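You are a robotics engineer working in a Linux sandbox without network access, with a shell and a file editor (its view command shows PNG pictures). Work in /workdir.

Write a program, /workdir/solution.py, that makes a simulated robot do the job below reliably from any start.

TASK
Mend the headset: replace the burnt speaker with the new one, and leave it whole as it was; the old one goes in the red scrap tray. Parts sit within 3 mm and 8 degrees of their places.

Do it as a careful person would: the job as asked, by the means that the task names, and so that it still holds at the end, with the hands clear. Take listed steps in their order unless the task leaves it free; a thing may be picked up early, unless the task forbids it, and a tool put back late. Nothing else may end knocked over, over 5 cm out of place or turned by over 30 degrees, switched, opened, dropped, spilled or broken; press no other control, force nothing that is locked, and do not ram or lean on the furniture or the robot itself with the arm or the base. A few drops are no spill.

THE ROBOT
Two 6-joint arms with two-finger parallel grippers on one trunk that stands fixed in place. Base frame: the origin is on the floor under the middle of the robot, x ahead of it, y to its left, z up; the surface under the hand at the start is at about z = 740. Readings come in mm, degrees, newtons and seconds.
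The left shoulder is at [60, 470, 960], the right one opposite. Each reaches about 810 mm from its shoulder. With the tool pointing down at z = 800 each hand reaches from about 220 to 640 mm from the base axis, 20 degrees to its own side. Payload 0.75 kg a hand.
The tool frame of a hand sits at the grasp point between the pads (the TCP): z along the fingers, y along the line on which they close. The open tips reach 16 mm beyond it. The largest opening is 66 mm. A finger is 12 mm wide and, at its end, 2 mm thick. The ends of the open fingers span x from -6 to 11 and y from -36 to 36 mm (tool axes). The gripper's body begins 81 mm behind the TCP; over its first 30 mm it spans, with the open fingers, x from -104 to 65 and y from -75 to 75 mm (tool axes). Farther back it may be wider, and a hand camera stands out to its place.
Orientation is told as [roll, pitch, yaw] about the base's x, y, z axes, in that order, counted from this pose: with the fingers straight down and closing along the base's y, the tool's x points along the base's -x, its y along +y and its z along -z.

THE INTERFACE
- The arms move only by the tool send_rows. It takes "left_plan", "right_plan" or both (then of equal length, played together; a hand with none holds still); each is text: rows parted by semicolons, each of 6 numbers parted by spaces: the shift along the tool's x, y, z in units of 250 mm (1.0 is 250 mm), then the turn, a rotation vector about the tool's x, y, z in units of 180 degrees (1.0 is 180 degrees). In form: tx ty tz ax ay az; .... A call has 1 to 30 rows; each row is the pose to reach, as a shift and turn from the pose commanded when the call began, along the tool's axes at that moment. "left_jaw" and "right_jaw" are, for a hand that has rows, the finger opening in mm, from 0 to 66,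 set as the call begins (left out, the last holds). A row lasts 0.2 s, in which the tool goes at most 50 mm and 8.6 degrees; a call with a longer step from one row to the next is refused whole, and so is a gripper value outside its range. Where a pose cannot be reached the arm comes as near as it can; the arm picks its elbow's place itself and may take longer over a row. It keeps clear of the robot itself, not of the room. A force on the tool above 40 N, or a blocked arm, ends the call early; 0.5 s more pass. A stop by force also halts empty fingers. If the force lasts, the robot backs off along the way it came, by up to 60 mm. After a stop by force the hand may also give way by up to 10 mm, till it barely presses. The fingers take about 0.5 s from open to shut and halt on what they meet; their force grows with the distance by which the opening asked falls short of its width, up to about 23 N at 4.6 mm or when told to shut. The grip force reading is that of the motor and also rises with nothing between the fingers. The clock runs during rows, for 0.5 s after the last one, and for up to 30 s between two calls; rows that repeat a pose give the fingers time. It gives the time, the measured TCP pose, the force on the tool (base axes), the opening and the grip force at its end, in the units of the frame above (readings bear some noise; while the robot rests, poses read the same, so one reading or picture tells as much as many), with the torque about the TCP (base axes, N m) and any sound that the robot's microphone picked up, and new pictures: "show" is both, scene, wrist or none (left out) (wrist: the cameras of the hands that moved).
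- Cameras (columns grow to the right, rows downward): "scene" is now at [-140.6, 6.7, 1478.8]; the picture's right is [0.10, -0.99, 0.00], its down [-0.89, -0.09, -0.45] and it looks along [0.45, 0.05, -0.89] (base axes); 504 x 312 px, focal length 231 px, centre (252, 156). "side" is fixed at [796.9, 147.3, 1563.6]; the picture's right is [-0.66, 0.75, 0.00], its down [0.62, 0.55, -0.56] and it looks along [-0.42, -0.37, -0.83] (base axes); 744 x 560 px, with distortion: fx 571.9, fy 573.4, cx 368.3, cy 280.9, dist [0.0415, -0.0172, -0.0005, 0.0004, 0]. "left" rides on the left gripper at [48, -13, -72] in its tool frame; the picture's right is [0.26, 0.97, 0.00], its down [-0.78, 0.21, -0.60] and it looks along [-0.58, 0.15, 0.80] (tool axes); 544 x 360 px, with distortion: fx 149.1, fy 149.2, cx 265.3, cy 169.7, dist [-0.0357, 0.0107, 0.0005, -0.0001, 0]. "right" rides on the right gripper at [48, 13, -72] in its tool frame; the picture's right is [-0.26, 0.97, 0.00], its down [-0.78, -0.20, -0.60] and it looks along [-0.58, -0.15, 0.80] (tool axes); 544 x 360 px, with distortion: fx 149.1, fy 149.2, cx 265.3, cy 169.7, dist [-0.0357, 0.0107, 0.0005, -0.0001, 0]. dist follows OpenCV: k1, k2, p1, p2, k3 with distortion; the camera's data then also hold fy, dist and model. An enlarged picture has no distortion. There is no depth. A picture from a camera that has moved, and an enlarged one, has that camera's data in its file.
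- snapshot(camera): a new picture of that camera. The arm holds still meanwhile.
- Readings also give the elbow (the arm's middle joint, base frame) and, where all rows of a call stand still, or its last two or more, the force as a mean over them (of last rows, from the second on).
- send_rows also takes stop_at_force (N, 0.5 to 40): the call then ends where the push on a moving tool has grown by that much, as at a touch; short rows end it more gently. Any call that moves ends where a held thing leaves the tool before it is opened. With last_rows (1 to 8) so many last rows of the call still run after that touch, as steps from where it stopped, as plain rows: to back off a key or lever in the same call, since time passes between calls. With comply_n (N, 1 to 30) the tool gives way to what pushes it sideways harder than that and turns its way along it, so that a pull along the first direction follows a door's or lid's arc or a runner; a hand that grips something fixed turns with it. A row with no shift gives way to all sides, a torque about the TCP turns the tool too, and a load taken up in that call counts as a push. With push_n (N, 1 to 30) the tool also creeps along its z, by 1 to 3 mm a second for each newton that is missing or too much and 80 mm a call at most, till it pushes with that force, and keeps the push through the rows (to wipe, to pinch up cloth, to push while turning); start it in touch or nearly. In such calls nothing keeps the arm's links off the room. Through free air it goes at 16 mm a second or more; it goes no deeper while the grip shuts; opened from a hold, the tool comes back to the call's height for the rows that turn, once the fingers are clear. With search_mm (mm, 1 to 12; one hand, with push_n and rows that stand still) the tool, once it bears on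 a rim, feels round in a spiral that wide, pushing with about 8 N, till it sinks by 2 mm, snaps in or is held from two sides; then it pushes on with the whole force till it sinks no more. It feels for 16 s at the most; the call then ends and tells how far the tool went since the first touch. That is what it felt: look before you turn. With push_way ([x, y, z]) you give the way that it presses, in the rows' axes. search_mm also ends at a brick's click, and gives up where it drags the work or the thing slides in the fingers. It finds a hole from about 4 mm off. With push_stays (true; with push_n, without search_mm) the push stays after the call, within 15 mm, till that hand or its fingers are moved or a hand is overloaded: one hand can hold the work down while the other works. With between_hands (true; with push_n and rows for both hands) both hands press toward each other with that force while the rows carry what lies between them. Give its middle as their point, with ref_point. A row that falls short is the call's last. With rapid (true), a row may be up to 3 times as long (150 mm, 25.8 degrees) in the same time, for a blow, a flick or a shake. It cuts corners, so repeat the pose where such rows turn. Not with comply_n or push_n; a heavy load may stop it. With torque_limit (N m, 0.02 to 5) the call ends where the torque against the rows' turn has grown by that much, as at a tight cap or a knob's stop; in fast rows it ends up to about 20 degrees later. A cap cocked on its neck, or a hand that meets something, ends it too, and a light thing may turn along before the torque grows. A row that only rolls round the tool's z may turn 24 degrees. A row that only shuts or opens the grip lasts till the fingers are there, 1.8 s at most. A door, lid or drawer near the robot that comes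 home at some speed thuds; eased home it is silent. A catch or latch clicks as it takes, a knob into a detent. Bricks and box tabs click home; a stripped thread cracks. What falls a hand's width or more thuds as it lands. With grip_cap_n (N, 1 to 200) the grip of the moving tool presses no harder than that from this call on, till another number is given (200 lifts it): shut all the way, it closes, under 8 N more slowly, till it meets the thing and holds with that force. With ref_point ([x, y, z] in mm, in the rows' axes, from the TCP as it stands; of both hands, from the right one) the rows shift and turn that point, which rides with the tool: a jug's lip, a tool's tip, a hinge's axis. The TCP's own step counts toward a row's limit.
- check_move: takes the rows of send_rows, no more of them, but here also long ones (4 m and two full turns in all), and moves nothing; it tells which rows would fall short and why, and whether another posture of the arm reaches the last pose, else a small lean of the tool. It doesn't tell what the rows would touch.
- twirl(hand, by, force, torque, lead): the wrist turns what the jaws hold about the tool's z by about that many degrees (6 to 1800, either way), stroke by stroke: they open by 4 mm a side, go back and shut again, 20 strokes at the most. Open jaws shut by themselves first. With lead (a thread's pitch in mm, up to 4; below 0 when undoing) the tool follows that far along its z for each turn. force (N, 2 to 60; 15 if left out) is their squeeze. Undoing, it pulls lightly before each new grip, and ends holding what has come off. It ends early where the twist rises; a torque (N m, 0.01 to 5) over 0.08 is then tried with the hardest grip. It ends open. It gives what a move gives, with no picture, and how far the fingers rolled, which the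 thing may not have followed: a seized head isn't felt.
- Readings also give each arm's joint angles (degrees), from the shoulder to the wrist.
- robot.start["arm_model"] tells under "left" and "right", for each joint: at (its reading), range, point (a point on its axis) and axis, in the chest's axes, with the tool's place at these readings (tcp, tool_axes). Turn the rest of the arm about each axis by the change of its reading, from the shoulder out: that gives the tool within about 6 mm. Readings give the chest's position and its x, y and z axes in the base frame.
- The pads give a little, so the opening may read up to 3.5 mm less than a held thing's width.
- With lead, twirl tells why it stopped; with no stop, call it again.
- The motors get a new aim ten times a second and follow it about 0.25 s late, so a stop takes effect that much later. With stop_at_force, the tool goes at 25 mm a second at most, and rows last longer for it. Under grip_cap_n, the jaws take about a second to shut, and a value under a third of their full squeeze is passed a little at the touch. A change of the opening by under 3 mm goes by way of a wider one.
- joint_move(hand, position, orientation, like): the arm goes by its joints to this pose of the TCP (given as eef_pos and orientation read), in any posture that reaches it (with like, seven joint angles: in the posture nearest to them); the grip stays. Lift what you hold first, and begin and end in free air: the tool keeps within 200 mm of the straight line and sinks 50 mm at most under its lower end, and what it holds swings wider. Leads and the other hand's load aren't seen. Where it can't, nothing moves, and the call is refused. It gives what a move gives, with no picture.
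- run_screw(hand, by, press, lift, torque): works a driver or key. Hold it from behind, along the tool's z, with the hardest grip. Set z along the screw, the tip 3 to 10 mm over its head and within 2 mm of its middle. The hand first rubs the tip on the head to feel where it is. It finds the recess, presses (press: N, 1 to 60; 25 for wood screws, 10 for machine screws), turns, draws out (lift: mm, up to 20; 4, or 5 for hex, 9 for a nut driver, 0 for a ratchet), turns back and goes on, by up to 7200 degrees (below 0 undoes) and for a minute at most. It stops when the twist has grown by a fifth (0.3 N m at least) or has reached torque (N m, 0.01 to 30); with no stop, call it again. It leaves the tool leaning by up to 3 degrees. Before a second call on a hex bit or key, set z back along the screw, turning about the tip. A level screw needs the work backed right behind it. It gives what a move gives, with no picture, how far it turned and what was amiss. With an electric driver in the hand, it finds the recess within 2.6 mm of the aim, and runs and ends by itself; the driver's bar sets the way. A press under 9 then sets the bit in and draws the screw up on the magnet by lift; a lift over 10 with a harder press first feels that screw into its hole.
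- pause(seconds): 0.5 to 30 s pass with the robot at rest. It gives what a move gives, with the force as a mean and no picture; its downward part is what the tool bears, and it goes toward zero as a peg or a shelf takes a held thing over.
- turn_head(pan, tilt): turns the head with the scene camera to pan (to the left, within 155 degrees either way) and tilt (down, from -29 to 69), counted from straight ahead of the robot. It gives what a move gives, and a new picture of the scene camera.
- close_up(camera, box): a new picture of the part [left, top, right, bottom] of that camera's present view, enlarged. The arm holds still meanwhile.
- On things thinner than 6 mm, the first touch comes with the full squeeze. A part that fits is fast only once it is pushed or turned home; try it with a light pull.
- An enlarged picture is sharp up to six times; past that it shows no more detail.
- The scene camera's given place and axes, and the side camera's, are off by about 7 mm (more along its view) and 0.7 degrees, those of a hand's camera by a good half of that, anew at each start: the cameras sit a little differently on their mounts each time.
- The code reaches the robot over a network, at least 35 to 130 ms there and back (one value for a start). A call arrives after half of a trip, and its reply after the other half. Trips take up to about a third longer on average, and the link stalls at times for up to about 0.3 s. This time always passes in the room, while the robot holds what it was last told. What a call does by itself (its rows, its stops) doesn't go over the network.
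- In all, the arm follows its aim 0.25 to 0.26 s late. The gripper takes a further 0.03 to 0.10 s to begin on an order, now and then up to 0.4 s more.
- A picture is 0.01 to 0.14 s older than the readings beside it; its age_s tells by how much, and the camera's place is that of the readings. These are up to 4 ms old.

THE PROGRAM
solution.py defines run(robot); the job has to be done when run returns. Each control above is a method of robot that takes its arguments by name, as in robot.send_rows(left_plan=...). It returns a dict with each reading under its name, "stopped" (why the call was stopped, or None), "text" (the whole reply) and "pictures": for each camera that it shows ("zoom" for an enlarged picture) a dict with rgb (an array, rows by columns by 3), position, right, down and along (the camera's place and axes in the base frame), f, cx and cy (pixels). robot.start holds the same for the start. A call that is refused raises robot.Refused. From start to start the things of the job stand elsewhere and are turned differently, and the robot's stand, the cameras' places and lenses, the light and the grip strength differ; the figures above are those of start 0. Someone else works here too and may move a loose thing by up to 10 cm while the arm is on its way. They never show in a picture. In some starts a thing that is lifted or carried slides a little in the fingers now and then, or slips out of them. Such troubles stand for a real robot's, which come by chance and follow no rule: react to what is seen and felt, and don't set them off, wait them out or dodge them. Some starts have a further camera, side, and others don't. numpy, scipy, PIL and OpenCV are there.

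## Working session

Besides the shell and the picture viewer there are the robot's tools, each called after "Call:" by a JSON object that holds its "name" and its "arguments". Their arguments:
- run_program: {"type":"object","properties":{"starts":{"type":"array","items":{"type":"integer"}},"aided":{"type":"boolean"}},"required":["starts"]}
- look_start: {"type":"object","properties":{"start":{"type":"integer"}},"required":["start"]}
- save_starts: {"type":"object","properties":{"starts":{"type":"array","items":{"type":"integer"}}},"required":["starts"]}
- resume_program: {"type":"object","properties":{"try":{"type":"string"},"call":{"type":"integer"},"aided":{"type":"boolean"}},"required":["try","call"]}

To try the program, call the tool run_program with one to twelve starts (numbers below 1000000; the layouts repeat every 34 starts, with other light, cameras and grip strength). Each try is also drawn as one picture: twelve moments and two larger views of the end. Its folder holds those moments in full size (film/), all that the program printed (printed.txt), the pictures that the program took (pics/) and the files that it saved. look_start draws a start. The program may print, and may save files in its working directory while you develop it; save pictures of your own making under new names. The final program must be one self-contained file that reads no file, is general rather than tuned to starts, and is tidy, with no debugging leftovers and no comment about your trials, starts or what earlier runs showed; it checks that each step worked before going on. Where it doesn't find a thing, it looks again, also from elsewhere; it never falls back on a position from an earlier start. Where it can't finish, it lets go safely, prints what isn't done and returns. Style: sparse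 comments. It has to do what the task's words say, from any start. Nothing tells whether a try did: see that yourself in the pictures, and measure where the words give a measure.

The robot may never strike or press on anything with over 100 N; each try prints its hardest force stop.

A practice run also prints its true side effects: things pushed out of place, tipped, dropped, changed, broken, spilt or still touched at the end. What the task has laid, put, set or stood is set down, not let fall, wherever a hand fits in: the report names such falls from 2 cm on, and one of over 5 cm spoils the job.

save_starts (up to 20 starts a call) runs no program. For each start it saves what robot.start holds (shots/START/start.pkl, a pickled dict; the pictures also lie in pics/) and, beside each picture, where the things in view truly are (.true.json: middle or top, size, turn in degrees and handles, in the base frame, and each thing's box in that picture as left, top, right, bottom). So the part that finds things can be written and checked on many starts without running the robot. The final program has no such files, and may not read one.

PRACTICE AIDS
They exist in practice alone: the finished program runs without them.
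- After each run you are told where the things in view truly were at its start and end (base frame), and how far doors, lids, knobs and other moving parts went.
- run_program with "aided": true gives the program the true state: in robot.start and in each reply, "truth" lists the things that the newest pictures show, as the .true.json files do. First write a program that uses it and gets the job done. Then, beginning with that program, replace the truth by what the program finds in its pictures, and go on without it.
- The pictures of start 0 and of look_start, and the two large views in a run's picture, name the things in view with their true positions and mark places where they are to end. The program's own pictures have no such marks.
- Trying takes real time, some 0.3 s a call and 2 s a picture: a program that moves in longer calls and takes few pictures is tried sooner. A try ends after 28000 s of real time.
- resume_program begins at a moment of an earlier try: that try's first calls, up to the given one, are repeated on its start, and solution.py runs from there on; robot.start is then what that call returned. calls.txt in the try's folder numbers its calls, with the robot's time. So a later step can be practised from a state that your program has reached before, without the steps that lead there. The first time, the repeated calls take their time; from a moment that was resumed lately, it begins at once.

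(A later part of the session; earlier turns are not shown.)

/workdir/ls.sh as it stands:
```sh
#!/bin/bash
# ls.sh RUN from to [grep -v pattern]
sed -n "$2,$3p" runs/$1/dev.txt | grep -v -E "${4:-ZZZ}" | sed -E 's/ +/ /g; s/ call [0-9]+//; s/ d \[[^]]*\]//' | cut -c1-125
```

Call:
{"name": "run_program", "arguments": {"starts": [204,205,209,215,216,220,222,227,230,231,235,236], "aided": true}}

```text
start 204: the program ran to its end; ended at 1008 s after 1153 calls; force stops 0; side effects: none; picture: runs/052_start204/film.png
truly, at the start (base frame, mm): new speaker middle [298.0, -28.0, 753.0], turned -30.0 degrees; red dust screen middle [423.0, -80.0, 777.0], turned -90.0 degrees; black ear pad middle [423.0, -80.0, 780.0], turned -90.0 degrees; scrap top [477.0, -321.0, 755.0], turned -6.0 degrees; blue project board middle [452.0, -98.0, 765.0], turned -90.0 degrees; black headset middle [482.0, -149.0, 772.0], turned -90.0 degrees; red scrap tray middle [477.0, -321.0, 760.0], turned -6.0 degrees; green t-shirt middle [619.0, -572.0, 773.0]; yellow basket middle [632.0, -566.0, 770.0], turned -90.0 degrees; headset leaflet middle [744.0, -74.0, 873.0], turned -85.0 degrees
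truly, at the end (base frame, mm): new speaker middle [424.0, -79.0, 770.0], turned -33.0 degrees; blue speaker plate middle [424.0, -79.0, 775.0], turned -91.0 degrees; white pin middle [447.0, -103.0, 772.0], turned -112.0 degrees; white pin middle [448.0, -56.0, 772.0], turned -96.0 degrees; white pin middle [401.0, -55.0, 772.0], turned -106.0 degrees; white pin middle [401.0, -102.0, 771.0], turned -82.0 degrees; red dust screen middle [424.0, -79.0, 779.0], turned -90.0 degrees; black ear pad middle [424.0, -79.0, 782.0], turned -91.0 degrees; burnt speaker middle [477.0, -323.0, 762.0], turned -94.0 degrees; scrap top [477.0, -321.0, 755.0], turned -6.0 degrees; red scrap tray middle [477.0, -321.0, 760.0], turned -6.0 degrees; black headset middle [482.0, -149.0, 774.0], turned -91.0 degrees; blue t-shirt middle [619.0, 364.0, 773.0]; green t-shirt middle [619.0, -572.0, 773.0]; cream basket middle [632.0, 370.0, 770.0], turned -90.0 degrees; yellow basket middle [632.0, -566.0, 770.0], turned -90.0 degrees

start 205: the program ran to its end; ended at 1292 s after 1413 calls; force stops 0; side effects: none; picture: runs/052_start205/film.png
truly, at the start (base frame, mm): new speaker middle [307.0, -356.0, 753.0], turned -93.0 degrees; red dust screen middle [373.0, -30.0, 777.0], turned -90.0 degrees; black ear pad middle [373.0, -30.0, 780.0], turned -90.0 degrees; scrap top [437.0, -288.0, 755.0], turned -90.0 degrees; red scrap tray middle [437.0, -288.0, 760.0], turned -90.0 degrees; black headset middle [432.0, -99.0, 772.0], turned -90.0 degrees; blue project board middle [402.0, -48.0, 765.0], turned -90.0 degrees; headset leaflet middle [698.0, -122.0, 873.0], turned -87.0 degrees; green t-shirt middle [570.0, -522.0, 773.0]; yellow basket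 middle [582.0, -516.0, 770.0], turned -90.0 degrees
truly, at the end (base frame, mm): new speaker middle [374.0, -29.0, 770.0], turned 29.0 degrees; blue speaker plate middle [374.0, -28.0, 775.0], turned -91.0 degrees; white pin middle [398.0, -6.0, 771.0], turned -65.0 degrees; white pin middle [351.0, -5.0, 771.0], turned -83.0 degrees; red dust screen middle [374.0, -28.0, 779.0], turned -91.0 degrees; black ear pad middle [374.0, -29.0, 782.0], turned -88.0 degrees; burnt speaker middle [435.0, -292.0, 762.0], turned -90.0 degrees; scrap top [437.0, -288.0, 755.0], turned -90.0 degrees; red scrap tray middle [437.0, -288.0, 760.0], turned -90.0 degrees; blue t-shirt middle [569.0, 414.0, 773.0]; green t-shirt middle [570.0, -522.0, 773.0]; cream basket middle [582.0, 420.0, 770.0], turned -90.0 degrees; yellow basket middle [582.0, -516.0, 770.0], turned -90.0 degrees; black headset middle [432.0, -99.0, 774.0], turned -91.0 degrees

start 209: the program ran to its end; ended at 947 s after 1146 calls; force stops 0; side effects: none; picture: runs/052_start209/film.png
truly, at the start (base frame, mm): new speaker middle [393.0, -310.0, 749.0], turned 56.0 degrees; red dust screen middle [423.0, 20.0, 777.0], turned -90.0 degrees; black ear pad middle [423.0, 20.0, 780.0], turned -90.0 degrees; scrap top [487.0, -238.0, 755.0], turned -90.0 degrees; blue project board middle [452.0, 2.0, 765.0], turned -90.0 degrees; black headset middle [482.0, -49.0, 772.0], turned -90.0 degrees; red scrap tray middle [487.0, -238.0, 760.0], turned -90.0 degrees; headset leaflet middle [734.0, -16.0, 873.0], turned -92.0 degrees; green t-shirt middle [619.0, -472.0, 773.0]; yellow basket middle [632.0, -466.0, 770.0], turned -90.0 degrees; blue t-shirt middle [619.0, 464.0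, 773.0]
truly, at the end (base frame, mm): new speaker middle [424.0, 22.0, 770.0], turned 36.0 degrees; blue speaker plate middle [424.0, 22.0, 775.0], turned -91.0 degrees; white pin middle [447.0, -2.0, 772.0], turned -81.0 degrees; white pin middle [448.0, 45.0, 772.0], turned -72.0 degrees; red dust screen middle [424.0, 22.0, 779.0], turned -91.0 degrees; black ear pad middle [424.0, 22.0, 782.0], turned -94.0 degrees; burnt speaker middle [487.0, -240.0, 762.0], turned -91.0 degrees; scrap top [487.0, -238.0, 755.0], turned -90.0 degrees; red scrap tray middle [487.0, -238.0, 760.0], turned -90.0 degrees; blue t-shirt middle [619.0, 464.0, 773.0]; green t-shirt middle [619.0, -472.0, 773.0]; cream basket middle [632.0, 470.0, 770.0], turned -90.0 degrees; yellow basket middle [632.0, -466.0, 770.0], turned -90.0 degrees; black headset middle [482.0, -49.0, 774.0], turned -91.0 degrees

start 215: the program ran to its end; ended at 1290 s after 1462 calls; force stops 0; side effects: none; picture: runs/052_start215/film.png
truly, at the start (base frame, mm): new speaker middle [321.0, -246.0, 758.0], turned -162.0 degrees; red dust screen middle [423.0, -30.0, 777.0], turned -90.0 degrees; black ear pad middle [423.0, -30.0, 780.0], turned -90.0 degrees; scrap top [389.0, -359.0, 753.0], turned -14.0 degrees; red scrap tray middle [389.0, -360.0, 758.0], turned -14.0 degrees; blue project board middle [452.0, -48.0, 765.0], turned -90.0 degrees; black headset middle [482.0, -99.0, 772.0], turned -90.0 degrees; green t-shirt middle [619.0, -522.0, 773.0]; yellow basket middle [632.0, -516.0, 770.0], turned -90.0 degrees
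truly, at the end (base frame, mm): new speaker middle [424.0, -28.0, 770.0], turned -167.0 degrees; blue speaker plate middle [424.0, -28.0, 775.0], turned -91.0 degrees; white pin middle [447.0, -52.0, 771.0], turned -97.0 degrees; white pin middle [448.0, -5.0, 772.0], turned -92.0 degrees; white pin middle [402.0, -4.0, 772.0], turned -81.0 degrees; red dust screen middle [424.0, -28.0, 779.0], turned -91.0 degrees; black ear pad middle [425.0, -28.0, 782.0], turned -95.0 degrees; burnt speaker middle [393.0, -358.0, 760.0], turned -89.0 degrees; scrap top [385.0, -363.0, 752.0], turned -13.0 degrees; red scrap tray middle [385.0, -364.0, 757.0], turned -13.0 degrees; blue t-shirt middle [619.0, 414.0, 773.0]; green t-shirt middle [619.0, -522.0, 773.0]; cream basket middle [632.0, 420.0, 770.0], turned -90.0 degrees; yellow basket middle [632.0, -516.0, 770.0], turned -90.0 degrees; black headset middle [482.0, -99.0, 773.0], turned -92.0 degrees

start 216: the program ran to its end; ended at 944 s after 1051 calls; force stops 0; side effects: none; picture: runs/052_start216/film.png
truly, at the start (base frame, mm): new speaker middle [281.0, -114.0, 747.0], turned 9.0 degrees; red dust screen middle [423.0, 20.0, 777.0], turned -90.0 degrees; black ear pad middle [423.0, 20.0, 780.0], turned -90.0 degrees; scrap top [465.0, -235.0, 755.0], turned 160.0 degrees; blue project board middle [452.0, 2.0, 765.0], turned -90.0 degrees; black headset middle [482.0, -49.0, 772.0], turned -90.0 degrees; red scrap tray middle [465.0, -235.0, 760.0], turned 160.0 degrees
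truly, at the end (base frame, mm): new speaker middle [424.0, 22.0, 770.0], turned 48.0 degrees; blue speaker plate middle [423.0, 21.0, 775.0], turned -91.0 degrees; white pin middle [447.0, -2.0, 772.0], turned -79.0 degrees; white pin middle [447.0, 44.0, 772.0], turned -90.0 degrees; white pin middle [401.0, 45.0, 772.0], turned -117.0 degrees; red dust screen middle [423.0, 21.0, 779.0], turned -91.0 degrees; black ear pad middle [424.0, 21.0, 782.0], turned -92.0 degrees; burnt speaker middle [467.0, -235.0, 762.0], turned -92.0 degrees; scrap top [465.0, -235.0, 755.0], turned 160.0 degrees; red scrap tray middle [465.0, -235.0, 760.0], turned 160.0 degrees; blue t-shirt middle [619.0, 464.0, 773.0]; green t-shirt middle [620.0, -472.0, 773.0]; cream basket middle [632.0, 470.0, 770.0], turned -90.0 degrees; yellow basket middle [632.0, -466.0, 770.0], turned -90.0 degrees; black headset middle [482.0, -49.0, 774.0], turned -91.0 degrees

start 220: the program ran to its end; ended at 886 s after 1023 calls; force stops 0; side effects: none; picture: runs/052_start220/film.png
truly, at the start (base frame, mm): new speaker middle [339.0, -309.0, 752.0], turned -15.0 degrees; red dust screen middle [423.0, 20.0, 777.0], turned -90.0 degrees; black ear pad middle [423.0, 20.0, 780.0], turned -90.0 degrees; scrap top [469.0, -246.0, 755.0], turned 99.0 degrees; red scrap tray middle [469.0, -246.0, 760.0], turned 99.0 degrees; black headset middle [482.0, -49.0, 772.0], turned -90.0 degrees; blue project board middle [452.0, 2.0, 765.0], turned -90.0 degrees; green t-shirt middle [619.0, -472.0, 773.0]; yellow basket middle [632.0, -466.0, 770.0], turned -90.0 degrees
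truly, at the end (base frame, mm): new speaker middle [424.0, 21.0, 770.0], turned -28.0 degrees; blue speaker plate middle [424.0, 21.0, 775.0], turned -91.0 degrees; white pin middle [447.0, -3.0, 772.0], turned -81.0 degrees; white pin middle [400.0, -2.0, 771.0], turned 20.0 degrees; red dust screen middle [424.0, 21.0, 779.0], turned -92.0 degrees; black ear pad middle [424.0, 21.0, 782.0], turned -96.0 degrees; burnt speaker middle [475.0, -242.0, 762.0], turned -92.0 degrees; scrap top [469.0, -246.0, 755.0], turned 99.0 degrees; red scrap tray middle [469.0, -246.0, 760.0], turned 99.0 degrees; blue t-shirt middle [619.0, 464.0, 773.0]; green t-shirt middle [619.0, -472.0, 773.0]; cream basket middle [632.0, 470.0, 770.0], turned -90.0 degrees; yellow basket middle [632.0, -466.0, 770.0], turned -90.0 degrees; black headset middle [482.0, -49.0, 774.0], turned -91.0 degrees

start 222: the program ran to its end; ended at 822 s after 968 calls; force stops 0; side effects: none; picture: runs/052_start222/film.png
truly, at the start (base frame, mm): new speaker middle [310.0, -264.0, 758.0], turned 178.0 degrees; blue speaker plate middle [323.0, 20.0, 773.0], turned -90.0 degrees; red dust screen middle [323.0, 20.0, 777.0], turned -90.0 degrees; black ear pad middle [323.0, 20.0, 780.0], turned -90.0 degrees; scrap top [387.0, -238.0, 755.0], turned -90.0 degrees; red scrap tray middle [387.0, -238.0, 760.0], turned -90.0 degrees; black headset middle [382.0, -49.0, 772.0], turned -90.0 degrees; blue project board middle [352.0, 2.0, 765.0], turned -90.0 degrees; green t-shirt middle [519.0, -472.0, 773.0]; yellow basket middle [532.0, -466.0, 770.0], turned -90.0 degrees; headset leaflet middle [684.0, -1.0, 873.0], turned -101.0 degrees
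truly, at the end (base frame, mm): new speaker middle [324.0, 21.0, 770.0], turned 176.0 degrees; blue speaker plate middle [324.0, 21.0, 775.0], turned -91.0 degrees; white pin middle [347.0, -2.0, 771.0], turned -82.0 degrees; white pin middle [300.0, -1.0, 771.0], turned -92.0 degrees; red dust screen middle [324.0, 21.0, 779.0], turned -89.0 degrees; black ear pad middle [325.0, 19.0, 784.0], turned -94.0 degrees; burnt speaker middle [385.0, -239.0, 762.0], turned -92.0 degrees; scrap top [387.0, -238.0, 755.0], turned -90.0 degrees; red scrap tray middle [387.0, -238.0, 760.0], turned -90.0 degrees; green t-shirt middle [519.0, -472.0, 773.0]; blue t-shirt middle [519.0, 464.0, 773.0]; yellow basket middle [532.0, -466.0, 770.0], turned -90.0 degrees; cream basket middle [532.0, 470.0, 770.0], turned -90.0 degrees; black headset middle [382.0, -49.0, 774.0], turned -91.0 degrees

start 227: the program ran to its end; ended at 1001 s after 1042 calls; force stops 0; side effects: none; picture: runs/052_start227/film.png
truly, at the start (base frame, mm): new speaker middle [300.0, 47.0, 754.0], turned -161.0 degrees; red dust screen middle [423.0, 20.0, 777.0], turned -90.0 degrees; black ear pad middle [423.0, 20.0, 780.0], turned -90.0 degrees; scrap top [414.0, -285.0, 755.0], turned -127.0 degrees; red scrap tray middle [414.0, -285.0, 760.0], turned -127.0 degrees; black headset middle [482.0, -49.0, 772.0], turned -90.0 degrees; blue project board middle [452.0, 2.0, 765.0], turned -90.0 degrees; green t-shirt middle [620.0, -472.0, 773.0]
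truly, at the end (base frame, mm): new speaker middle [423.0, 21.0, 770.0], turned -84.0 degrees; blue speaker plate middle [424.0, 21.0, 775.0], turned -91.0 degrees; white pin middle [447.0, -3.0, 772.0], turned -126.0 degrees; white pin middle [400.0, -2.0, 771.0], turned -99.0 degrees; red dust screen middle [424.0, 21.0, 778.0], turned -91.0 degrees; black ear pad middle [424.0, 21.0, 782.0], turned -95.0 degrees; burnt speaker middle [413.0, -286.0, 762.0], turned -70.0 degrees; scrap top [414.0, -285.0, 755.0], turned -127.0 degrees; red scrap tray middle [414.0, -285.0, 760.0], turned -127.0 degrees; blue t-shirt middle [619.0, 464.0, 773.0]; green t-shirt middle [620.0, -472.0, 773.0]; cream basket middle [632.0, 470.0, 770.0], turned -90.0 degrees; yellow basket middle [632.0, -466.0, 770.0], turned -90.0 degrees; black headset middle [482.0, -49.0, 774.0], turned -91.0 degrees

start 230: the program ran to its end; ended at 848 s after 1010 calls; force stops 0; side effects: none; picture: runs/052_start230/film.png
truly, at the start (base frame, mm): new speaker middle [299.0, -30.0, 754.0], turned -157.0 degrees; red dust screen middle [423.0, 20.0, 777.0], turned -90.0 degrees; black ear pad middle [423.0, 20.0, 780.0], turned -90.0 degrees; scrap top [435.0, -248.0, 755.0], turned -175.0 degrees; black headset middle [482.0, -49.0, 772.0], turned -90.0 degrees; red scrap tray middle [435.0, -248.0, 760.0], turned -175.0 degrees; blue project board middle [452.0, 2.0, 765.0], turned -90.0 degrees; headset leaflet middle [789.0, -57.0, 873.0], turned -99.0 degrees; green t-shirt middle [620.0, -472.0, 773.0]
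truly, at the end (base frame, mm): new speaker middle [423.0, 22.0, 770.0], turned -91.0 degrees; blue speaker plate middle [423.0, 22.0, 775.0], turned -91.0 degrees; white pin middle [446.0, -2.0, 772.0], turned -87.0 degrees; white pin middle [447.0, 45.0, 772.0], turned -66.0 degrees; white pin middle [400.0, -1.0, 771.0], turned -102.0 degrees; red dust screen middle [423.0, 21.0, 779.0], turned -96.0 degrees; black ear pad middle [423.0, 21.0, 782.0], turned -93.0 degrees; burnt speaker middle [434.0, -246.0, 762.0], turned -80.0 degrees; scrap top [435.0, -248.0, 755.0], turned -175.0 degrees; red scrap tray middle [435.0, -248.0, 760.0], turned -175.0 degrees; blue t-shirt middle [619.0, 464.0, 773.0]; green t-shirt middle [620.0, -472.0, 773.0]; cream basket middle [632.0, 470.0, 770.0], turned -90.0 degrees; yellow basket middle [632.0, -466.0, 770.0], turned -90.0 degrees; black headset middle [482.0, -49.0, 774.0], turned -91.0 degrees

start 231: the program ran to its end; ended at 889 s after 1054 calls; force stops 0; side effects: none; picture: runs/052_start231/film.png
truly, at the start (base frame, mm): new speaker middle [281.0, -236.0, 747.0], turned 175.0 degrees; red dust screen middle [423.0, 20.0, 777.0], turned -90.0 degrees; black ear pad middle [423.0, 20.0, 780.0], turned -90.0 degrees; scrap top [471.0, -250.0, 755.0], turned 21.0 degrees; red scrap tray middle [471.0, -250.0, 760.0], turned 21.0 degrees; blue project board middle [452.0, 2.0, 765.0], turned -90.0 degrees; black headset middle [482.0, -49.0, 772.0], turned -90.0 degrees; green t-shirt middle [619.0, -472.0, 773.0]; yellow basket middle [632.0, -466.0, 770.0], turned -90.0 degrees; headset leaflet middle [750.0, -36.0, 873.0], turned -87.0 degrees
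truly, at the end (base frame, mm): new speaker middle [424.0, 22.0, 770.0], turned 104.0 degrees; blue speaker plate middle [424.0, 22.0, 775.0], turned -91.0 degrees; white pin middle [447.0, -2.0, 772.0], turned -77.0 degrees; white pin middle [400.0, -1.0, 771.0], turned -85.0 degrees; red dust screen middle [424.0, 21.0, 779.0], turned -91.0 degrees; black ear pad middle [424.0, 22.0, 782.0], turned -95.0 degrees; burnt speaker middle [470.0, -248.0, 762.0], turned -93.0 degrees; scrap top [471.0, -250.0, 755.0], turned 21.0 degrees; red scrap tray middle [471.0, -250.0, 760.0], turned 21.0 degrees; blue t-shirt middle [619.0, 464.0, 773.0]; green t-shirt middle [619.0, -472.0, 773.0]; cream basket middle [632.0, 470.0, 770.0], turned -90.0 degrees; yellow basket middle [632.0, -466.0, 770.0], turned -90.0 degrees; black headset middle [482.0, -49.0, 774.0], turned -91.0 degrees

start 235: the program ran to its end; ended at 994 s after 1082 calls; force stops 0; side effects: none; picture: runs/052_start235/film.png
truly, at the start (base frame, mm): new speaker middle [308.0, -225.0, 758.0], turned 162.0 degrees; red dust screen middle [423.0, 20.0, 777.0], turned -90.0 degrees; black ear pad middle [423.0, 20.0, 780.0], turned -90.0 degrees; scrap top [371.0, -321.0, 752.0], turned 68.0 degrees; red scrap tray middle [371.0, -322.0, 757.0], turned 68.0 degrees; blue project board middle [452.0, 2.0, 765.0], turned -90.0 degrees; black headset middle [482.0, -49.0, 772.0], turned -90.0 degrees
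truly, at the end (base frame, mm): new speaker middle [424.0, 22.0, 770.0], turned 125.0 degrees; blue speaker plate middle [424.0, 21.0, 775.0], turned -91.0 degrees; white pin middle [447.0, -2.0, 771.0], turned -77.0 degrees; white pin middle [448.0, 44.0, 772.0], turned -64.0 degrees; white pin middle [401.0, 45.0, 772.0], turned -68.0 degrees; white pin middle [400.0, -1.0, 771.0], turned -101.0 degrees; red dust screen middle [424.0, 21.0, 779.0], turned -91.0 degrees; black ear pad middle [424.0, 21.0, 782.0], turned -95.0 degrees; burnt speaker middle [377.0, -313.0, 760.0], turned -70.0 degrees; scrap top [371.0, -324.0, 751.0], turned 69.0 degrees; red scrap tray middle [371.0, -325.0, 756.0], turned 69.0 degrees; green t-shirt middle [620.0, -472.0, 773.0]; blue t-shirt middle [619.0, 464.0, 773.0]; yellow basket middle [632.0, -466.0, 770.0], turned -90.0 degrees; cream basket middle [632.0, 470.0, 770.0], turned -90.0 degrees; black headset middle [482.0, -49.0, 774.0], turned -91.0 degrees

start 236: the program ran to its end; ended at 1056 s after 1201 calls; force stops 0; side effects: none; picture: runs/052_start236/film.png
truly, at the start (base frame, mm): new speaker middle [297.0, -135.0, 753.0], turned 58.0 degrees; red dust screen middle [423.0, 20.0, 777.0], turned -90.0 degrees; black ear pad middle [423.0, 20.0, 780.0], turned -90.0 degrees; scrap top [487.0, -238.0, 755.0], turned -90.0 degrees; blue project board middle [452.0, 2.0, 765.0], turned -90.0 degrees; black headset middle [482.0, -49.0, 772.0], turned -90.0 degrees; red scrap tray middle [487.0, -238.0, 760.0], turned -90.0 degrees
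truly, at the end (base frame, mm): new speaker middle [424.0, 21.0, 770.0], turned 139.0 degrees; blue speaker plate middle [424.0, 21.0, 775.0], turned -91.0 degrees; white pin middle [447.0, -2.0, 772.0], turned -78.0 degrees; white pin middle [400.0, -2.0, 770.0], turned -72.0 degrees; red dust screen middle [424.0, 21.0, 779.0], turned -89.0 degrees; black ear pad middle [424.0, 21.0, 782.0], turned -92.0 degrees; burnt speaker middle [487.0, -239.0, 762.0], turned -93.0 degrees; scrap top [487.0, -238.0, 755.0], turned -90.0 degrees; red scrap tray middle [487.0, -238.0, 760.0], turned -90.0 degrees; green t-shirt middle [619.0, -472.0, 773.0]; blue t-shirt middle [619.0, 464.0, 773.0]; yellow basket middle [632.0, -466.0, 770.0], turned -90.0 degrees; cream basket middle [632.0, 470.0, 770.0], turned -90.0 degrees; black headset middle [482.0, -49.0, 774.0], turned -91.0 degrees
```

```bash
cd /workdir; python3 ev.py 052; for s in runs/052_start*; do echo $s pops $(grep -c "heard: pop" $s/dev.txt) snaps $(grep -c "heard: snap" $s/dev.txt) $(head -c 200 $s/printed.txt); done
```

```text
## start204 pin@231*(nogive:287 Lost:289) pin@544*(nogive:619 Lost:621 nogive:683 Lost:685 nogive:750 Lost:752 eased:840) new@1035(again:1109) pad@1759**(press:1831)
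## start205 pin@495*(nogive:543 Lost:545 eased:608) plate@957(unseated:1035) plate@1037(inspect:1079) pin@1298(nogive:1419 again:1426 nogive:1517 press:1521 unseated:1544) pin@1545*(Lost:1561 locate:1564 right:1583 right:1640 swing:1669) pin@2014*(nogive:2109 press:2113)
## start209 pin@235*(again:324) pin@454*(nogive:502 Lost:504 nogive:553 Lost:555) gasket@910(again:980) pin@1162*(nogive:1269 again:1277 nogive:1346 again:1353)
## start215 pin@394*(again:498 Trou:535 locate:565 right:584 swing:613 Lost:725 locate:729 right:750 right:811 swing:842) pin@1001*(nogive:1047 Lost:1049) new@1318(Lost:1329 locate:1332) plate@1476(again:1586 again:1627 again:1656) pin@1698*(nogive:1796 Lost:1799 locate:1803) pin@1988*(Lost:2021)
## start216 pin@128*(SLIP:170 Lost:172) pin@477*(nogive:524 Lost:526) burnt@716(locate:781)
## start220 pin@257*(eased:319) pin@463*(nogive:522 Lost:524) new@792(unseated:870)
## start222 pad@1464**(press:1525)
## start227 pin@480*(nogive:528 Lost:530 locate:567 eased:657)
## start230 pin@436*(nogive:483 Lost:485 eased:546) new@739(unseated:829) gasket@891(Lost:903 locate:906)
## start231 pin@130*(nogive:199 Lost:201) pin@568*(nogive:617 Lost:619) new@867(Lost:888 locate:891)
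## start235 pin@446*(nogive:494 Lost:496) new@778(again:864) gasket@906(unseated:1073)
## start236 pin@466*(nogive:513 Lost:515 nogive:577 Lost:579) burnt@782(SLIP:814 Lost:816 locate:820) new@871(unseated:954) new@955(again:1025) gasket@1058(unseated:1180) pin@1651*(again:1815)
runs/052_start204 pops 8 snaps 7
runs/052_start205 pops 8 snaps 8
runs/052_start209 pops 7 snaps 6
runs/052_start215 pops 6 snaps 6
runs/052_start216 pops 6 snaps 6
runs/052_start220 pops 8 snaps 7
runs/052_start222 pops 8 snaps 7
runs/052_start227 pops 7 snaps 6
runs/052_start230 pops 8 snaps 7
runs/052_start231 pops 7 snaps 6
runs/052_start235 pops 7 snaps 6
runs/052_start236 pops 8 snaps 7
```

```bash
cd /workdir && n=$(grep -n "CARRY ear pad" runs/052_start222/dev.txt | tail -1 | cut -d: -f1); ./ls.sh 052_start222 $n 3000 "zoom|look" | tail -75
```

```text
 774.1 grip 0 -> 14.6
 775.8 l go [-20.5 142.1 774.7] miss [0.7 -1.8 2.0] 
 775.8 INSERT
 776.7 l go [-19.8 140.4 820.3] miss [0.4 -1.5 2.1] 
 778.2 l go [28.2 29.2 821.8] miss [-1.2 0.8 -3.1] 
 779.0 l go [28.2 29.2 821.8] miss [-0.7 -0.1 -1.3] 
 779.0 fit PAD [4.1 1.1 819.7] t[1.7 1.8] y-1.2 q0.57
 779.0 held [0.7 -35.9 0.4] up 5 [4.1 1.1 819.7] t[1.7 1.8] y-1.2 TRUE [5 2 818] t2 y-94.0
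 779.0 fit CRADLE [-1.5 -0.6 758.1] t[0.1 -0.1] y-0.0 q1.00
 779.0 CLOSE_IN
 780.4 l go [30.0 27.7 821.8] miss [-0.4 0.9 -1.7] 
 781.2 l go [27.3 27.6 812.8] miss [-0.6 1.2 -1.9] 
 781.2 fit PAD [2.8 2.6 808.3] t[2.0 0.7] y-1.4 q0.52
 781.2 fit PAD [2.8 2.7 808.3] t[2.0 0.7] y-1.4 q0.53
 781.2 held [1.0 -35.6 0.1] up 6 [2.8 2.7 808.3] t[2.0 0.7] y-1.4 TRUE [3 3 807] t1 y-94.0
 781.2 fit CRADLE [-1.4 -0.4 758.1] t[-0.0 -0.1] y0.0 q1.00
 782.5 l glide [-0.9 -1.9 -3.4] miss [-0.9 1.3 -0.9] at [25.1 28.2 805.7] 
 783.3 l glide [-0.5 -1.5 -4.2] miss [-0.3 0.3 -0.3] at [24.3 27.1 801.2] 
 783.3 fit PAD [0.5 0.2 799.0] t[1.7 0.3] y-1.4 q0.62
 783.3 held [0.6 -35.9 0.5] up 5 [0.5 0.2 799.0] t[1.7 0.3] y-1.4 TRUE [1 1 798] t1 y-94.0
 783.3 fit CRADLE [-1.5 -0.4 758.7] t[-0.0 -0.1] y0.0 q1.00
 784.5 l glide [0.0 -0.0 -2.7] miss [0.0 -0.0 0.5] at [24.5 26.8 798.9] 
 785.3 l glide [0.0 -0.0 -2.8] miss [0.2 -0.2 -0.3] at [24.8 26.5 795.8] 
 786.1 l glide [0.0 -0.0 -2.7] miss [-0.2 -1.0 0.8] at [24.5 25.6 793.9] 
 787.0 l glide [0.0 -0.0 -2.2] miss [0.1 0.1 0.0] at [24.7 25.7 791.7] 
 787.8 l glide [0.0 -0.0 -2.2] miss [0.3 -0.3 0.3] at [24.9 25.4 789.8] 
 788.6 l glide [0.0 -0.0 -2.4] miss [0.2 -0.2 0.5] at [25.1 25.1 787.9] 
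 789.3 l glide [0.0 -0.0 -1.5] miss [0.1 0.2 0.7] at [25.2 25.4 787.1] 
 790.1 l glide [-1.8 2.6 -2.1] miss [2.1 -2.7 1.3] at [25.5 25.3 786.2] LOADED
 790.1 lowered, short 1.3
 791.7 grip 29 -> 28.7
 793.3 l go [24.5 27.0 789.3] miss [-1.1 -0.0 -0.7] 
 794.1 l go [24.5 27.0 809.3] miss [-1.0 -0.4 -0.8] 
 794.1 PRESS ['ear pad']
 794.9 l go [23.4 26.6 812.4] miss [0.0 0.6 -0.8] 
 795.8 l go [9.2 -2.0 826.8] miss [-2.5 -0.4 -2.7] 
 796.6 l go [9.2 -2.0 826.8] miss [-1.2 0.3 -1.4] 
 798.2 grip 66 -> 65.7
 798.2 CLOSE_IN
 799.0 l go [6.6 -2.1 817.8] miss [0.2 0.8 -0.9] 
 799.8 l glide [-1.9 -0.9 -5.1] miss [-0.3 -0.2 -0.5] at [4.6 -2.4 811.2] 
 800.6 l glide [-1.1 0.1 -4.5] miss [0.3 0.4 -0.4] at [3.8 -1.9 806.4] 
 801.4 l glide [0.0 -0.0 -2.9] miss [-0.4 -0.5 -0.2] at [3.4 -2.4 803.3] 
 802.2 l glide [0.0 -0.0 -2.8] miss [-0.1 -0.1 0.4] at [3.3 -2.5 801.0] 
 803.0 l glide [0.0 -0.0 -3.2] miss [0.2 0.2 -0.5] at [3.5 -2.3 797.3] 
 803.0 lowered, short -0.5
 803.0 work -1 24
 803.8 l go [3.5 -2.3 795.5] miss [0.2 -0.3 1.2] f1.0 F[2 -2 2]
 804.6 l go [3.5 -2.3 794.9] miss [0.3 -0.5 2.0] f2.2 F[1 -1 7]
 805.4 l go [3.5 -2.3 795.1] miss [0.4 -0.4 1.5] f4.2 F[-2 4 8]
 806.2 l go [3.5 -2.3 794.8] miss [0.5 -0.4 1.7] f5.7 F[0 0 11]
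 806.9 l go [3.5 -2.3 794.7] miss [0.5 -0.4 1.7] f7.4 F[-1 1 17]
 807.7 l go [3.5 -2.3 794.6] miss [0.6 -0.4 1.8] f9.1 F[-1 0 16]
 808.5 l go [3.5 -2.3 794.6] miss [0.7 -0.6 1.8] f10.9 F[0 -1 21]
 809.3 l go [3.5 -2.3 794.6] miss [0.7 -0.4 1.8] f12.7 F[-1 0 20]
 810.1 l go [3.5 -2.3 794.6] miss [0.7 -0.4 1.7] f14.5 F[-1 2 20]
 810.9 l go [3.5 -2.3 794.5] miss [0.7 -0.4 1.8] f16.2 F[-0 -2 23]
 811.6 l go [3.5 -2.3 794.5] miss [0.7 -0.4 1.8] f18.0 F[1 -2 30]
 812.4 l go [3.5 -2.3 794.5] miss [0.7 -0.3 1.8] f19.8 F[-0 -0 24]
 813.2 l go [3.5 -2.3 794.5] miss [0.7 -0.3 1.7] f21.6 F[1 -2 26]
 814.0 !! heard: snap
 814.0 l go [3.5 -2.3 794.4] miss [0.7 -0.3 1.8] f23.3 F[1 -3 35]
 814.8 !! heard: pop
 814.8 l go [3.5 -2.3 796.2] miss [0.4 -0.2 0.5] f0.0 
 814.8 work -> True
 816.4 l go [3.9 -2.6 802.7] miss [-0.1 -0.0 -1.0] 
 817.2 l go [3.9 -2.6 814.7] miss [0.1 -0.1 -1.0] 
 818.8 grip 32 -> 31.7
 818.8 fit PAD_ON_CUP [1.4 -1.9 785.1] t[1.7 1.0] y-1.3 q0.79
 818.8 fit CRADLE [-1.6 -0.4 758.2] t[-0.1 -0.1] y-0.0 q1.00
 818.8 SEATED True [0.1 0.9 784.0] t[1.3 -0.1] y-1.3 TRUE [2 -1 784] t1 y-94.0 cup [0.1 1.1 771.0] t[1.3 -0.1] y-1.3 perch [1
 818.8 LET GO
 820.0 l go [3.7 -3.1 850.0] miss [-0.7 -0.5 -0.3] 
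 822.1 l go [-47.3 414.1 930.0] miss [0.7 -0.3 4.9] 
END real 1808 s, calls 968
```

```bash
cd /workdir && cat > snd.py <<'E'
import sys,glob
for f in sorted(glob.glob('runs/%s_start*/dev.txt'%sys.argv[1])):
    out=[];name=''
    for i,l in enumerate(open(f)):
        if 'CARRY' in l: name=l.split('CARRY ')[1].split(' call')[0].split()[-1][:4]; out.append(' '+name+':')
        if 'heard' in l: out.append(l.split('heard:')[1].strip()[:12].replace('snap','S').replace('pop','P')+str(i+1))
    print(f.split('/')[1][-3:],' '.join(''.join(o if o.startswith(' ') else o+',' for o in out).split()))
E
python3 snd.py 052 | sed -E 's/ (plat|gask|spea):( |$)/ /g; s/ (plat|gask|spea):( |$)/ /g'; python3 snd.py 051 | sed -E 's/[0-9]+,//g; s/ (plat|gask|spea)://g'
```

```text
204 pad:P47,S49,P54, scre:P102, pin:P176, pin:P338, pin:P456, pin:P824, spea: pin:S1370, pin:S1482, pin:S1582, pin:S1679, scre:S1747, pad:S1850,P1854,
205 pad:P42,S44,P47,S50,P51, scre:P109, pin:P204, pin:P313, pin:P438, pin:P593, spea: plat: pin:S1286, pin: pin:S1920, pin:S2003, pin:S2123, scre:S2200, pad:S2281,
209 pad:P49, scre:P105, pin:P189, pin:P282, pin:P401, pin:P611, spea: pin:S1434, pin:S1532, pin:S1621, pin:S1741, scre:S1803, pad:S1869,P1872,
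215 pad:P46, scre:P107, pin:P200, pin:P308, pin:P442, pin:P1096, spea: pin:S1977, pin:S2106, pin:S2206, pin:S2289, scre:S2362, pad:S2428,
216 pad:P48, scre:P101, pin:P220, pin:P310, pin:P411, pin:P573, spea: pin:S1165, pin:S1309, pin:S1441, pin:S1529, scre:S1613, pad:S1691,
220 pad:P41,S43,P50, scre:P96, pin:P179, pin:P303, pin:P414, pin:P572, spea: pin:S1223, pin:S1323, pin:S1434, pin:S1514, scre:S1574, pad:S1663,P1666,
222 pad:P41,S43,P50, scre:P99, pin:P196, pin:P283, pin:P416, pin:P532, spea: pin:S1061, pin:S1171, pin:S1256, pin:S1390, scre:S1453, pad:S1552,P1554,
227 pad:P55, scre:P108, pin:P179, pin:P294, pin:P409, pin:P640, spea: pin:S1259, pin:S1370, pin:S1466, pin:S1561, scre:S1619, pad:S1695,P1698,
230 pad:P41,S43,P50, scre:P98, pin:P168, pin:P270, pin:P395, pin:P530, spea: pin:S1160, pin:S1271, pin:S1382, pin:S1492, scre:S1552, pad:S1615,P1618,
231 pad:P51, scre:P103, pin:P259, pin:P387, pin:P503, pin:P664, spea: pin:S1258, pin:S1356, pin:S1443, pin:S1535, scre:S1605, pad:S1681,P1684,
235 pad:P49, scre:P101, pin:P184, pin:P286, pin:P400, pin:P543, spea: pin:S1299, pin:S1423, pin:S1519, pin:S1602, scre:S1678, pad:S1767,P1770,
236 pad:P42,S44,P51, scre:P101, pin:P170, pin:P272, pin:P366, pin:P624, spea: plat: pin:S1397, pin:S1531, pin:S1640, pin:S1835, scre:S1904, pad:S1970,P1973,
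115 pad:P scre:P pin:P pin:P pin:P pin:P pin:S pin:S pin:S pin:S scre:S pad:S
136 pad:P scre:P pin:P pin:P pin:P pin:P pin:S pin:S pin:S pin:S scre: pad:S
151 pad:P scre:P pin:P pin:P pin:P pin:P pin:S pin:S pin:S pin:S scre:S pad:SP
159 pad:P scre:P pin:P pin:P pin:P pin:P
161 pad:P scre:P pin:P pin:P pin:P pin:P pin:S pin:S pin:S pin:S scre:S pad:S
162 pad:P scre:P pin:P pin:P pin:P pin:P
164 pad:P scre:P pin:P pin:P pin:P pin:P pin:S pin:S pin:S pin:S scre:S pad:S
165 pad:P scre:PSP pin:P pin:P pin:P pin:P pin:S pin:S pin:S pin:S scre:S pad:SP
166 pad:P scre:P pin:P pin:P pin:P pin:P pin:S pin:S pin:S pin:S scre:S pad:SP
168 pad:P scre:P pin:P pin:P pin:P pin:P
170 pad:P scre:P pin:P pin:P pin:P pin:P pin:S pin:S pin:S pin:S scre:S pad:S
181 pad:P scre:P pin:P pin:P pin:P pin:P pin:S pin:S pin:S pin:S scre:S pad:SP
```

```bash
cd /workdir && for a in 209:1869 227:1695 231:1681 216:1691 215:2428; do s=${a%:*}; n=${a#*:}; ./ls.sh 052_start$s $((n-7)) $((n+12)) "zoom|look|CRADLE|work ->"; echo; done
```

```text
 934.3 l glide [0.0 -0.0 -2.9] miss [-0.1 0.2 -0.2] at [19.7 31.7 803.1] 
 935.1 l glide [0.0 -0.0 -2.8] miss [-0.1 -0.1 0.2] at [19.6 31.6 800.5] 
 935.8 l glide [0.0 -0.0 -2.9] miss [0.2 -0.0 -0.2] at [19.8 31.6 797.4] 
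 936.6 l glide [0.0 -0.0 -2.8] miss [-0.1 -0.0 -0.3] at [19.8 31.6 794.3] 
 937.4 l glide [0.0 -0.0 -2.7] miss [-0.3 0.3 -0.2] at [19.4 31.9 791.4] 
 938.1 l glide [0.0 -0.0 -2.6] miss [-0.1 -0.3 -0.1] at [19.4 31.6 788.7] 
 938.9 l glide [0.0 -0.0 -2.6] miss [0.4 -0.3 1.3] at [19.7 31.3 787.4] 
 939.7 !! heard: snap
 939.7 l glide [0.0 -0.0 -1.3] miss [-0.1 0.0 0.0] at [19.6 31.3 786.1] 
 939.7 lowered, short 0.0
 941.2 !! heard: pop
 941.2 grip 29 -> 29.7
 942.8 l go [19.8 31.0 790.0] miss [-0.7 0.9 -1.7] 
 943.6 l go [19.8 31.0 810.0] miss [-0.3 -0.0 -1.1] 
 943.6 fit PAD_ON_CUP [0.9 1.1 784.2] t[1.5 0.1] y-1.5 q0.75
 943.6 SEATED True [0.5 1.4 784.3] t[1.0 0.1] y-1.5 TRUE [1 2 782] t1 y-94.0 cup [0.5 1.6 771.3] t[1.0 0.1] y-1.5 perch [2.1 
 943.6 LET GO
 944.9 l go [19.5 31.1 850.0] miss [-0.2 0.2 -0.8] 

 987.7 l glide [0.0 -0.0 -2.6] miss [-0.5 0.1 -0.3] at [18.6 28.8 799.2] 
 988.6 l glide [0.0 -0.0 -2.6] miss [-0.1 -0.5 -0.0] at [18.5 28.2 796.6] 
 989.4 l glide [0.0 -0.0 -2.6] miss [0.2 0.4 0.3] at [18.7 28.6 794.3] 
 990.3 l glide [0.0 -0.0 -2.7] miss [-0.3 -0.0 -0.4] at [18.4 28.6 791.1] 
 991.2 l glide [0.0 -0.0 -2.5] miss [-0.3 0.1 -0.3] at [18.0 28.7 788.3] 
 992.0 l glide [0.0 -0.0 -2.4] miss [-0.2 0.2 0.6] at [17.8 28.8 786.6] 
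 992.9 !! heard: snap
 992.9 l glide [0.0 -0.0 -3.0] miss [0.5 0.2 1.8] at [18.3 29.0 785.4] 
 992.9 lowered, short 1.8
 994.6 !! heard: pop
 994.6 grip 29 -> 29.3
 996.3 l go [20.8 31.2 790.1] miss [0.3 -0.3 -0.2] 
 997.2 l go [20.8 31.2 810.1] miss [0.3 0.8 -1.0] 
 997.2 fit PAD_ON_CUP [-0.3 -0.4 783.8] t[1.6 -0.1] y-0.8 q0.73
 997.2 SEATED True [0.1 -0.6 783.4] t[1.3 -0.5] y-0.8 TRUE [1 1 782] t1 y-95.0 cup [0.2 -0.3 770.4] t[1.3 -0.5] y-0.8 perch [
 997.2 LET GO
 998.7 l go [21.6 31.7 850.0] miss [-0.0 0.7 -1.0] 

 876.7 l glide [0.0 -0.0 -2.9] miss [-0.5 -0.0 -0.3] at [19.7 31.1 799.5] 
 877.5 l glide [0.0 -0.0 -2.8] miss [-0.6 -0.6 -0.6] at [19.1 30.5 796.1] 
 878.2 l glide [0.0 -0.0 -2.7] miss [-0.2 0.1 0.1] at [18.9 30.5 793.5] 
 879.0 l glide [0.0 -0.0 -2.7] miss [0.1 -0.2 0.5] at [19.0 30.3 791.3] 
 879.8 l glide [0.0 -0.0 -2.0] miss [0.1 0.2 -0.2] at [19.1 30.5 789.1] 
 880.6 l glide [0.0 -0.0 -1.9] miss [0.1 -0.1 1.5] at [19.2 30.4 788.7] 
 881.4 l glide [0.0 -0.0 -1.7] miss [0.6 -0.4 0.0] at [19.8 30.0 787.0] 
 882.1 !! heard: snap
 882.1 l glide [0.0 -0.0 -1.7] miss [0.2 0.3 0.8] at [20.0 30.3 786.1] 
 882.1 lowered, short 0.8
 883.5 !! heard: pop
 883.5 grip 29 -> 29.6
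 885.1 l go [19.8 30.7 790.2] miss [0.2 0.0 -0.2] 
 885.9 l go [19.8 30.7 810.2] miss [-0.3 -0.3 -0.8] 
 885.9 fit PAD_ON_CUP [0.6 1.4 783.9] t[1.1 0.6] y-1.9 q0.74
 885.9 SEATED True [0.6 1.8 783.7] t[0.8 -0.1] y-1.9 TRUE [1 2 782] t0 y-95.0 cup [0.6 2.0 770.7] t[0.8 -0.1] y-1.9 perch [2.
 885.9 LET GO
 887.2 l go [19.6 31.1 850.0] miss [-0.1 0.7 -1.0] 

 930.1 l glide [0.0 -0.0 -2.8] miss [-0.3 0.0 -0.3] at [17.9 30.9 799.5] 
 931.0 l glide [0.0 -0.0 -2.8] miss [0.6 -1.1 1.7] at [18.5 29.8 798.5] 
 931.8 l glide [0.0 -0.0 -2.6] miss [0.1 0.2 -0.9] at [18.5 29.9 795.0] 
 932.6 l glide [0.0 -0.0 -2.3] miss [0.3 0.0 0.6] at [18.9 30.0 793.3] 
 933.5 l glide [0.0 -0.0 -2.5] miss [0.0 -0.3 -0.1] at [18.9 29.7 790.7] 
 934.3 l glide [0.0 -0.0 -2.5] miss [-0.2 0.3 0.5] at [18.7 30.0 788.7] 
 935.1 l glide [0.0 -0.0 -3.0] miss [0.6 -0.3 2.2] at [19.4 29.7 787.9] 
 936.0 !! heard: snap
 936.0 l glide [-2.6 3.0 -2.2] miss [2.6 -2.1 0.1] at [19.3 30.6 785.8] LOADED
 936.0 lowered, short 0.1
 937.6 grip 29 -> 28.8
 939.3 l go [20.0 33.4 789.9] miss [0.2 -0.6 0.3] 
 940.2 l go [20.0 33.4 809.9] miss [-0.3 -0.5 -0.5] 
 940.2 fit PAD_ON_CUP [0.2 0.7 783.5] t[1.3 -0.2] y-1.4 q0.74
 940.2 SEATED True [-0.3 0.8 783.2] t[1.1 -0.6] y-1.4 TRUE [1 1 782] t1 y-92.0 cup [-0.1 1.0 770.2] t[1.1 -0.6] y-1.4 perch [
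 940.2 LET GO
 941.5 l go [20.0 33.0 850.0] miss [-0.1 -0.5 -0.9] 
 943.6 l go [-139.6 417.4 930.0] miss [1.0 0.1 4.9] 

1277.0 r glide [0.0 0.0 -3.0] miss [0.2 -0.0 0.7] at [-26.1 24.8 799.3] 
1277.8 r glide [0.0 0.0 -2.6] miss [0.4 -0.0 -0.5] at [-25.7 24.8 796.2] 
1278.6 r glide [0.0 0.0 -2.5] miss [-0.6 -0.5 0.2] at [-26.2 24.3 793.9] 
1279.4 r glide [0.0 0.0 -2.5] miss [-0.1 -0.1 0.2] at [-26.3 24.2 791.6] 
1280.2 r glide [0.0 0.0 -2.6] miss [-0.3 -0.3 0.1] at [-26.6 23.9 789.1] 
1281.0 r glide [0.0 0.0 -2.7] miss [-0.0 -0.0 -0.0] at [-26.6 23.9 786.4] 
1281.8 !! heard: snap
1281.8 r glide [0.0 0.0 -2.7] miss [0.3 0.9 1.6] at [-26.3 24.8 785.3] 
1281.8 lowered, short 1.6
1284.2 grip 29 -> 29.2
1285.7 r go [-25.9 24.4 790.2] miss [-0.3 -0.2 -1.2] 
1286.5 r go [-25.9 24.4 810.2] miss [0.1 -0.4 -1.4] 
1286.5 fit PAD_ON_CUP [0.2 0.5 783.2] t[0.2 -0.3] y-1.5 q0.78
1286.5 SEATED True [0.1 0.3 784.2] t[0.2 0.4] y-1.5 TRUE [2 2 782] t1 y-95.0 cup [-0.0 0.4 771.2] t[0.2 0.4] y-1.5 perch [2.5
1286.5 LET GO
1287.8 r go [-26.1 24.0 850.0] miss [0.1 -0.7 -0.4] 
1290.0 r go [-122.5 -400.9 930.0] miss [1.5 0.5 6.3] 
```

```bash
cd /workdir && ./ls.sh 052_start220 30 56 "zoom|look|CRADLE"; echo;  ./ls.sh 052_start205 34 56 "zoom|look|CRADLE"; echo; ./ls.sh 052_start216 34 52 "zoom|look|CRADLE"
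```

```text
 23.5 l go [24.9 28.3 809.2] miss [-0.4 0.7 0.2] 
 24.3 l glide [-1.1 -1.2 -6.2] miss [0.2 -0.5 -0.4] at [23.5 27.2 802.8] 
 25.1 l glide [-1.5 0.1 -4.6] miss [0.2 0.4 -0.3] at [22.3 27.6 797.9] 
 25.9 l glide [0.0 -0.0 -3.3] miss [-0.0 -0.1 0.3] at [22.3 27.5 794.9] 
 26.7 l glide [0.0 -0.0 -3.4] miss [0.3 -0.5 -0.4] at [22.5 27.0 791.1] 
 27.5 l glide [0.0 -0.0 -3.3] miss [-0.8 0.5 0.8] at [21.7 27.5 788.6] 
 28.3 l glide [0.0 -0.0 -3.7] miss [-0.0 0.2 -0.6] at [21.7 27.7 784.3] 
 29.1 l glide [0.0 -0.0 -3.1] miss [0.2 -0.3 1.1] at [21.9 27.3 782.3] 
 29.9 l glide [0.0 -0.0 -1.2] miss [-0.0 -0.1 1.0] at [21.9 27.2 782.1] 
 30.7 l glide [-1.5 1.6 -1.2] miss [1.7 -1.8 0.9] at [22.1 27.0 781.8] LOADED
 30.7 lowered, short 0.6
 37.5 !! heard: pop
 37.5 grip 0 -> 21.9
 38.7 !! heard: snap
 38.7 grip 0 -> 15.1
 38.7 work 1 11
 39.5 l go [21.3 26.4 782.1] miss [-0.0 0.3 0.3] f0.0 
 39.5 work -> True
 41.1 l go [21.3 26.7 787.4] miss [0.1 -0.1 -3.6] 
 41.1 SET_DOWN
 42.0 !! heard: pop
 42.0 l go [21.4 26.6 808.7] miss [0.4 0.2 0.3] 
 43.5 l go [-38.7 128.7 808.7] miss [1.3 -0.6 3.4] 
 44.4 l go [-38.7 128.7 784.3] miss [-0.1 -0.1 1.4] 
 44.4 fit PAD [-60.8 103.9 784.3] t[0.2 0.7] y0.0 q0.54

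 26.9 r glide [0.0 0.0 -3.6] miss [-0.2 -0.4 -0.4] at [15.8 -33.1 790.6] 
 27.7 r glide [0.0 0.0 -3.4] miss [0.0 -0.2 -0.6] at [15.8 -33.3 786.5] 
 28.5 r glide [0.0 0.0 -3.2] miss [0.1 0.2 0.0] at [15.9 -33.1 783.4] 
 29.3 r glide [0.0 0.0 -3.2] miss [0.5 0.1 1.0] at [16.4 -32.9 781.2] 
 30.1 r glide [0.0 0.0 -1.2] miss [0.1 0.1 1.1] at [16.5 -32.8 781.1] 
 30.9 r glide [0.0 0.0 -1.2] miss [0.1 0.1 1.2] at [16.6 -32.7 781.1] 
 31.8 r glide [-1.4 -1.7 -1.2] miss [1.5 1.7 1.0] at [16.7 -32.7 780.9] LOADED
 31.8 lowered, short 0.7
 38.6 !! heard: pop
 38.6 grip 0 -> 23.0
 39.8 !! heard: snap
 39.8 grip 0 -> 15.8
 39.8 work 1 11
 40.6 !! heard: pop
 40.6 r go [16.6 -32.3 781.0] miss [-0.5 -0.4 0.2] f0.0 
 40.6 work -> True
 41.4 !! heard: snap
 42.2 !! heard: pop
 42.2 r go [16.0 -32.7 786.2] miss [-0.4 -0.8 -0.8] 
 42.2 SET_DOWN
 43.1 r go [15.6 -33.5 821.1] miss [0.0 0.1 -0.1] 
 44.5 r go [11.7 -150.7 821.1] miss [2.0 1.0 3.6] 
 45.9 r go [-42.7 -268.8 821.1] miss [3.3 1.9 6.3] 

 27.3 l glide [0.0 -0.0 -2.9] miss [0.4 -0.7 1.3] at [16.6 29.5 787.8] 
 28.1 l glide [0.0 -0.0 -3.6] miss [0.1 0.2 -0.7] at [16.7 29.7 783.5] 
 29.0 l glide [0.0 -0.0 -2.9] miss [0.1 -0.2 1.3] at [16.8 29.6 781.9] 
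 29.8 l glide [-1.6 1.8 -1.3] miss [1.7 -1.9 0.9] at [16.9 29.5 781.6] LOADED
 30.7 l glide [-0.4 0.4 -1.2] miss [0.4 -0.4 1.1] at [16.9 29.5 781.5] LOADED
 30.7 lowered, short 0.8
 37.5 grip 0 -> 23.0
 38.7 grip 0 -> 15.6
 38.7 work 1 11
 39.6 l go [17.4 29.9 784.0] miss [-0.1 0.1 -1.5] f-1.0 F[4 -4 -7]
 40.4 l go [17.4 29.9 784.3] miss [-0.1 0.1 -1.4] f-2.5 F[1 -1 -5]
 41.3 l go [17.4 29.9 784.7] miss [-0.0 0.0 -1.1] f-3.9 F[1 -2 -4]
 42.1 l go [17.4 29.9 785.4] miss [-0.1 -0.3 -0.6] f-5.0 F[1 -2 -5]
 42.9 l go [17.4 29.9 786.6] miss [0.0 -0.1 -0.8] f-5.6 F[1 -2 -6]
 43.7 !! heard: pop
 43.7 l go [17.4 29.9 787.6] miss [1.7 -2.5 6.6] f-6.4 F[-2 1 -2]
 44.6 l go [17.4 29.9 794.2] miss [0.2 -0.5 1.8] f0.0 
 44.6 work -> True
 46.3 l go [17.6 29.4 801.0] miss [0.2 -0.5 0.1] 
```

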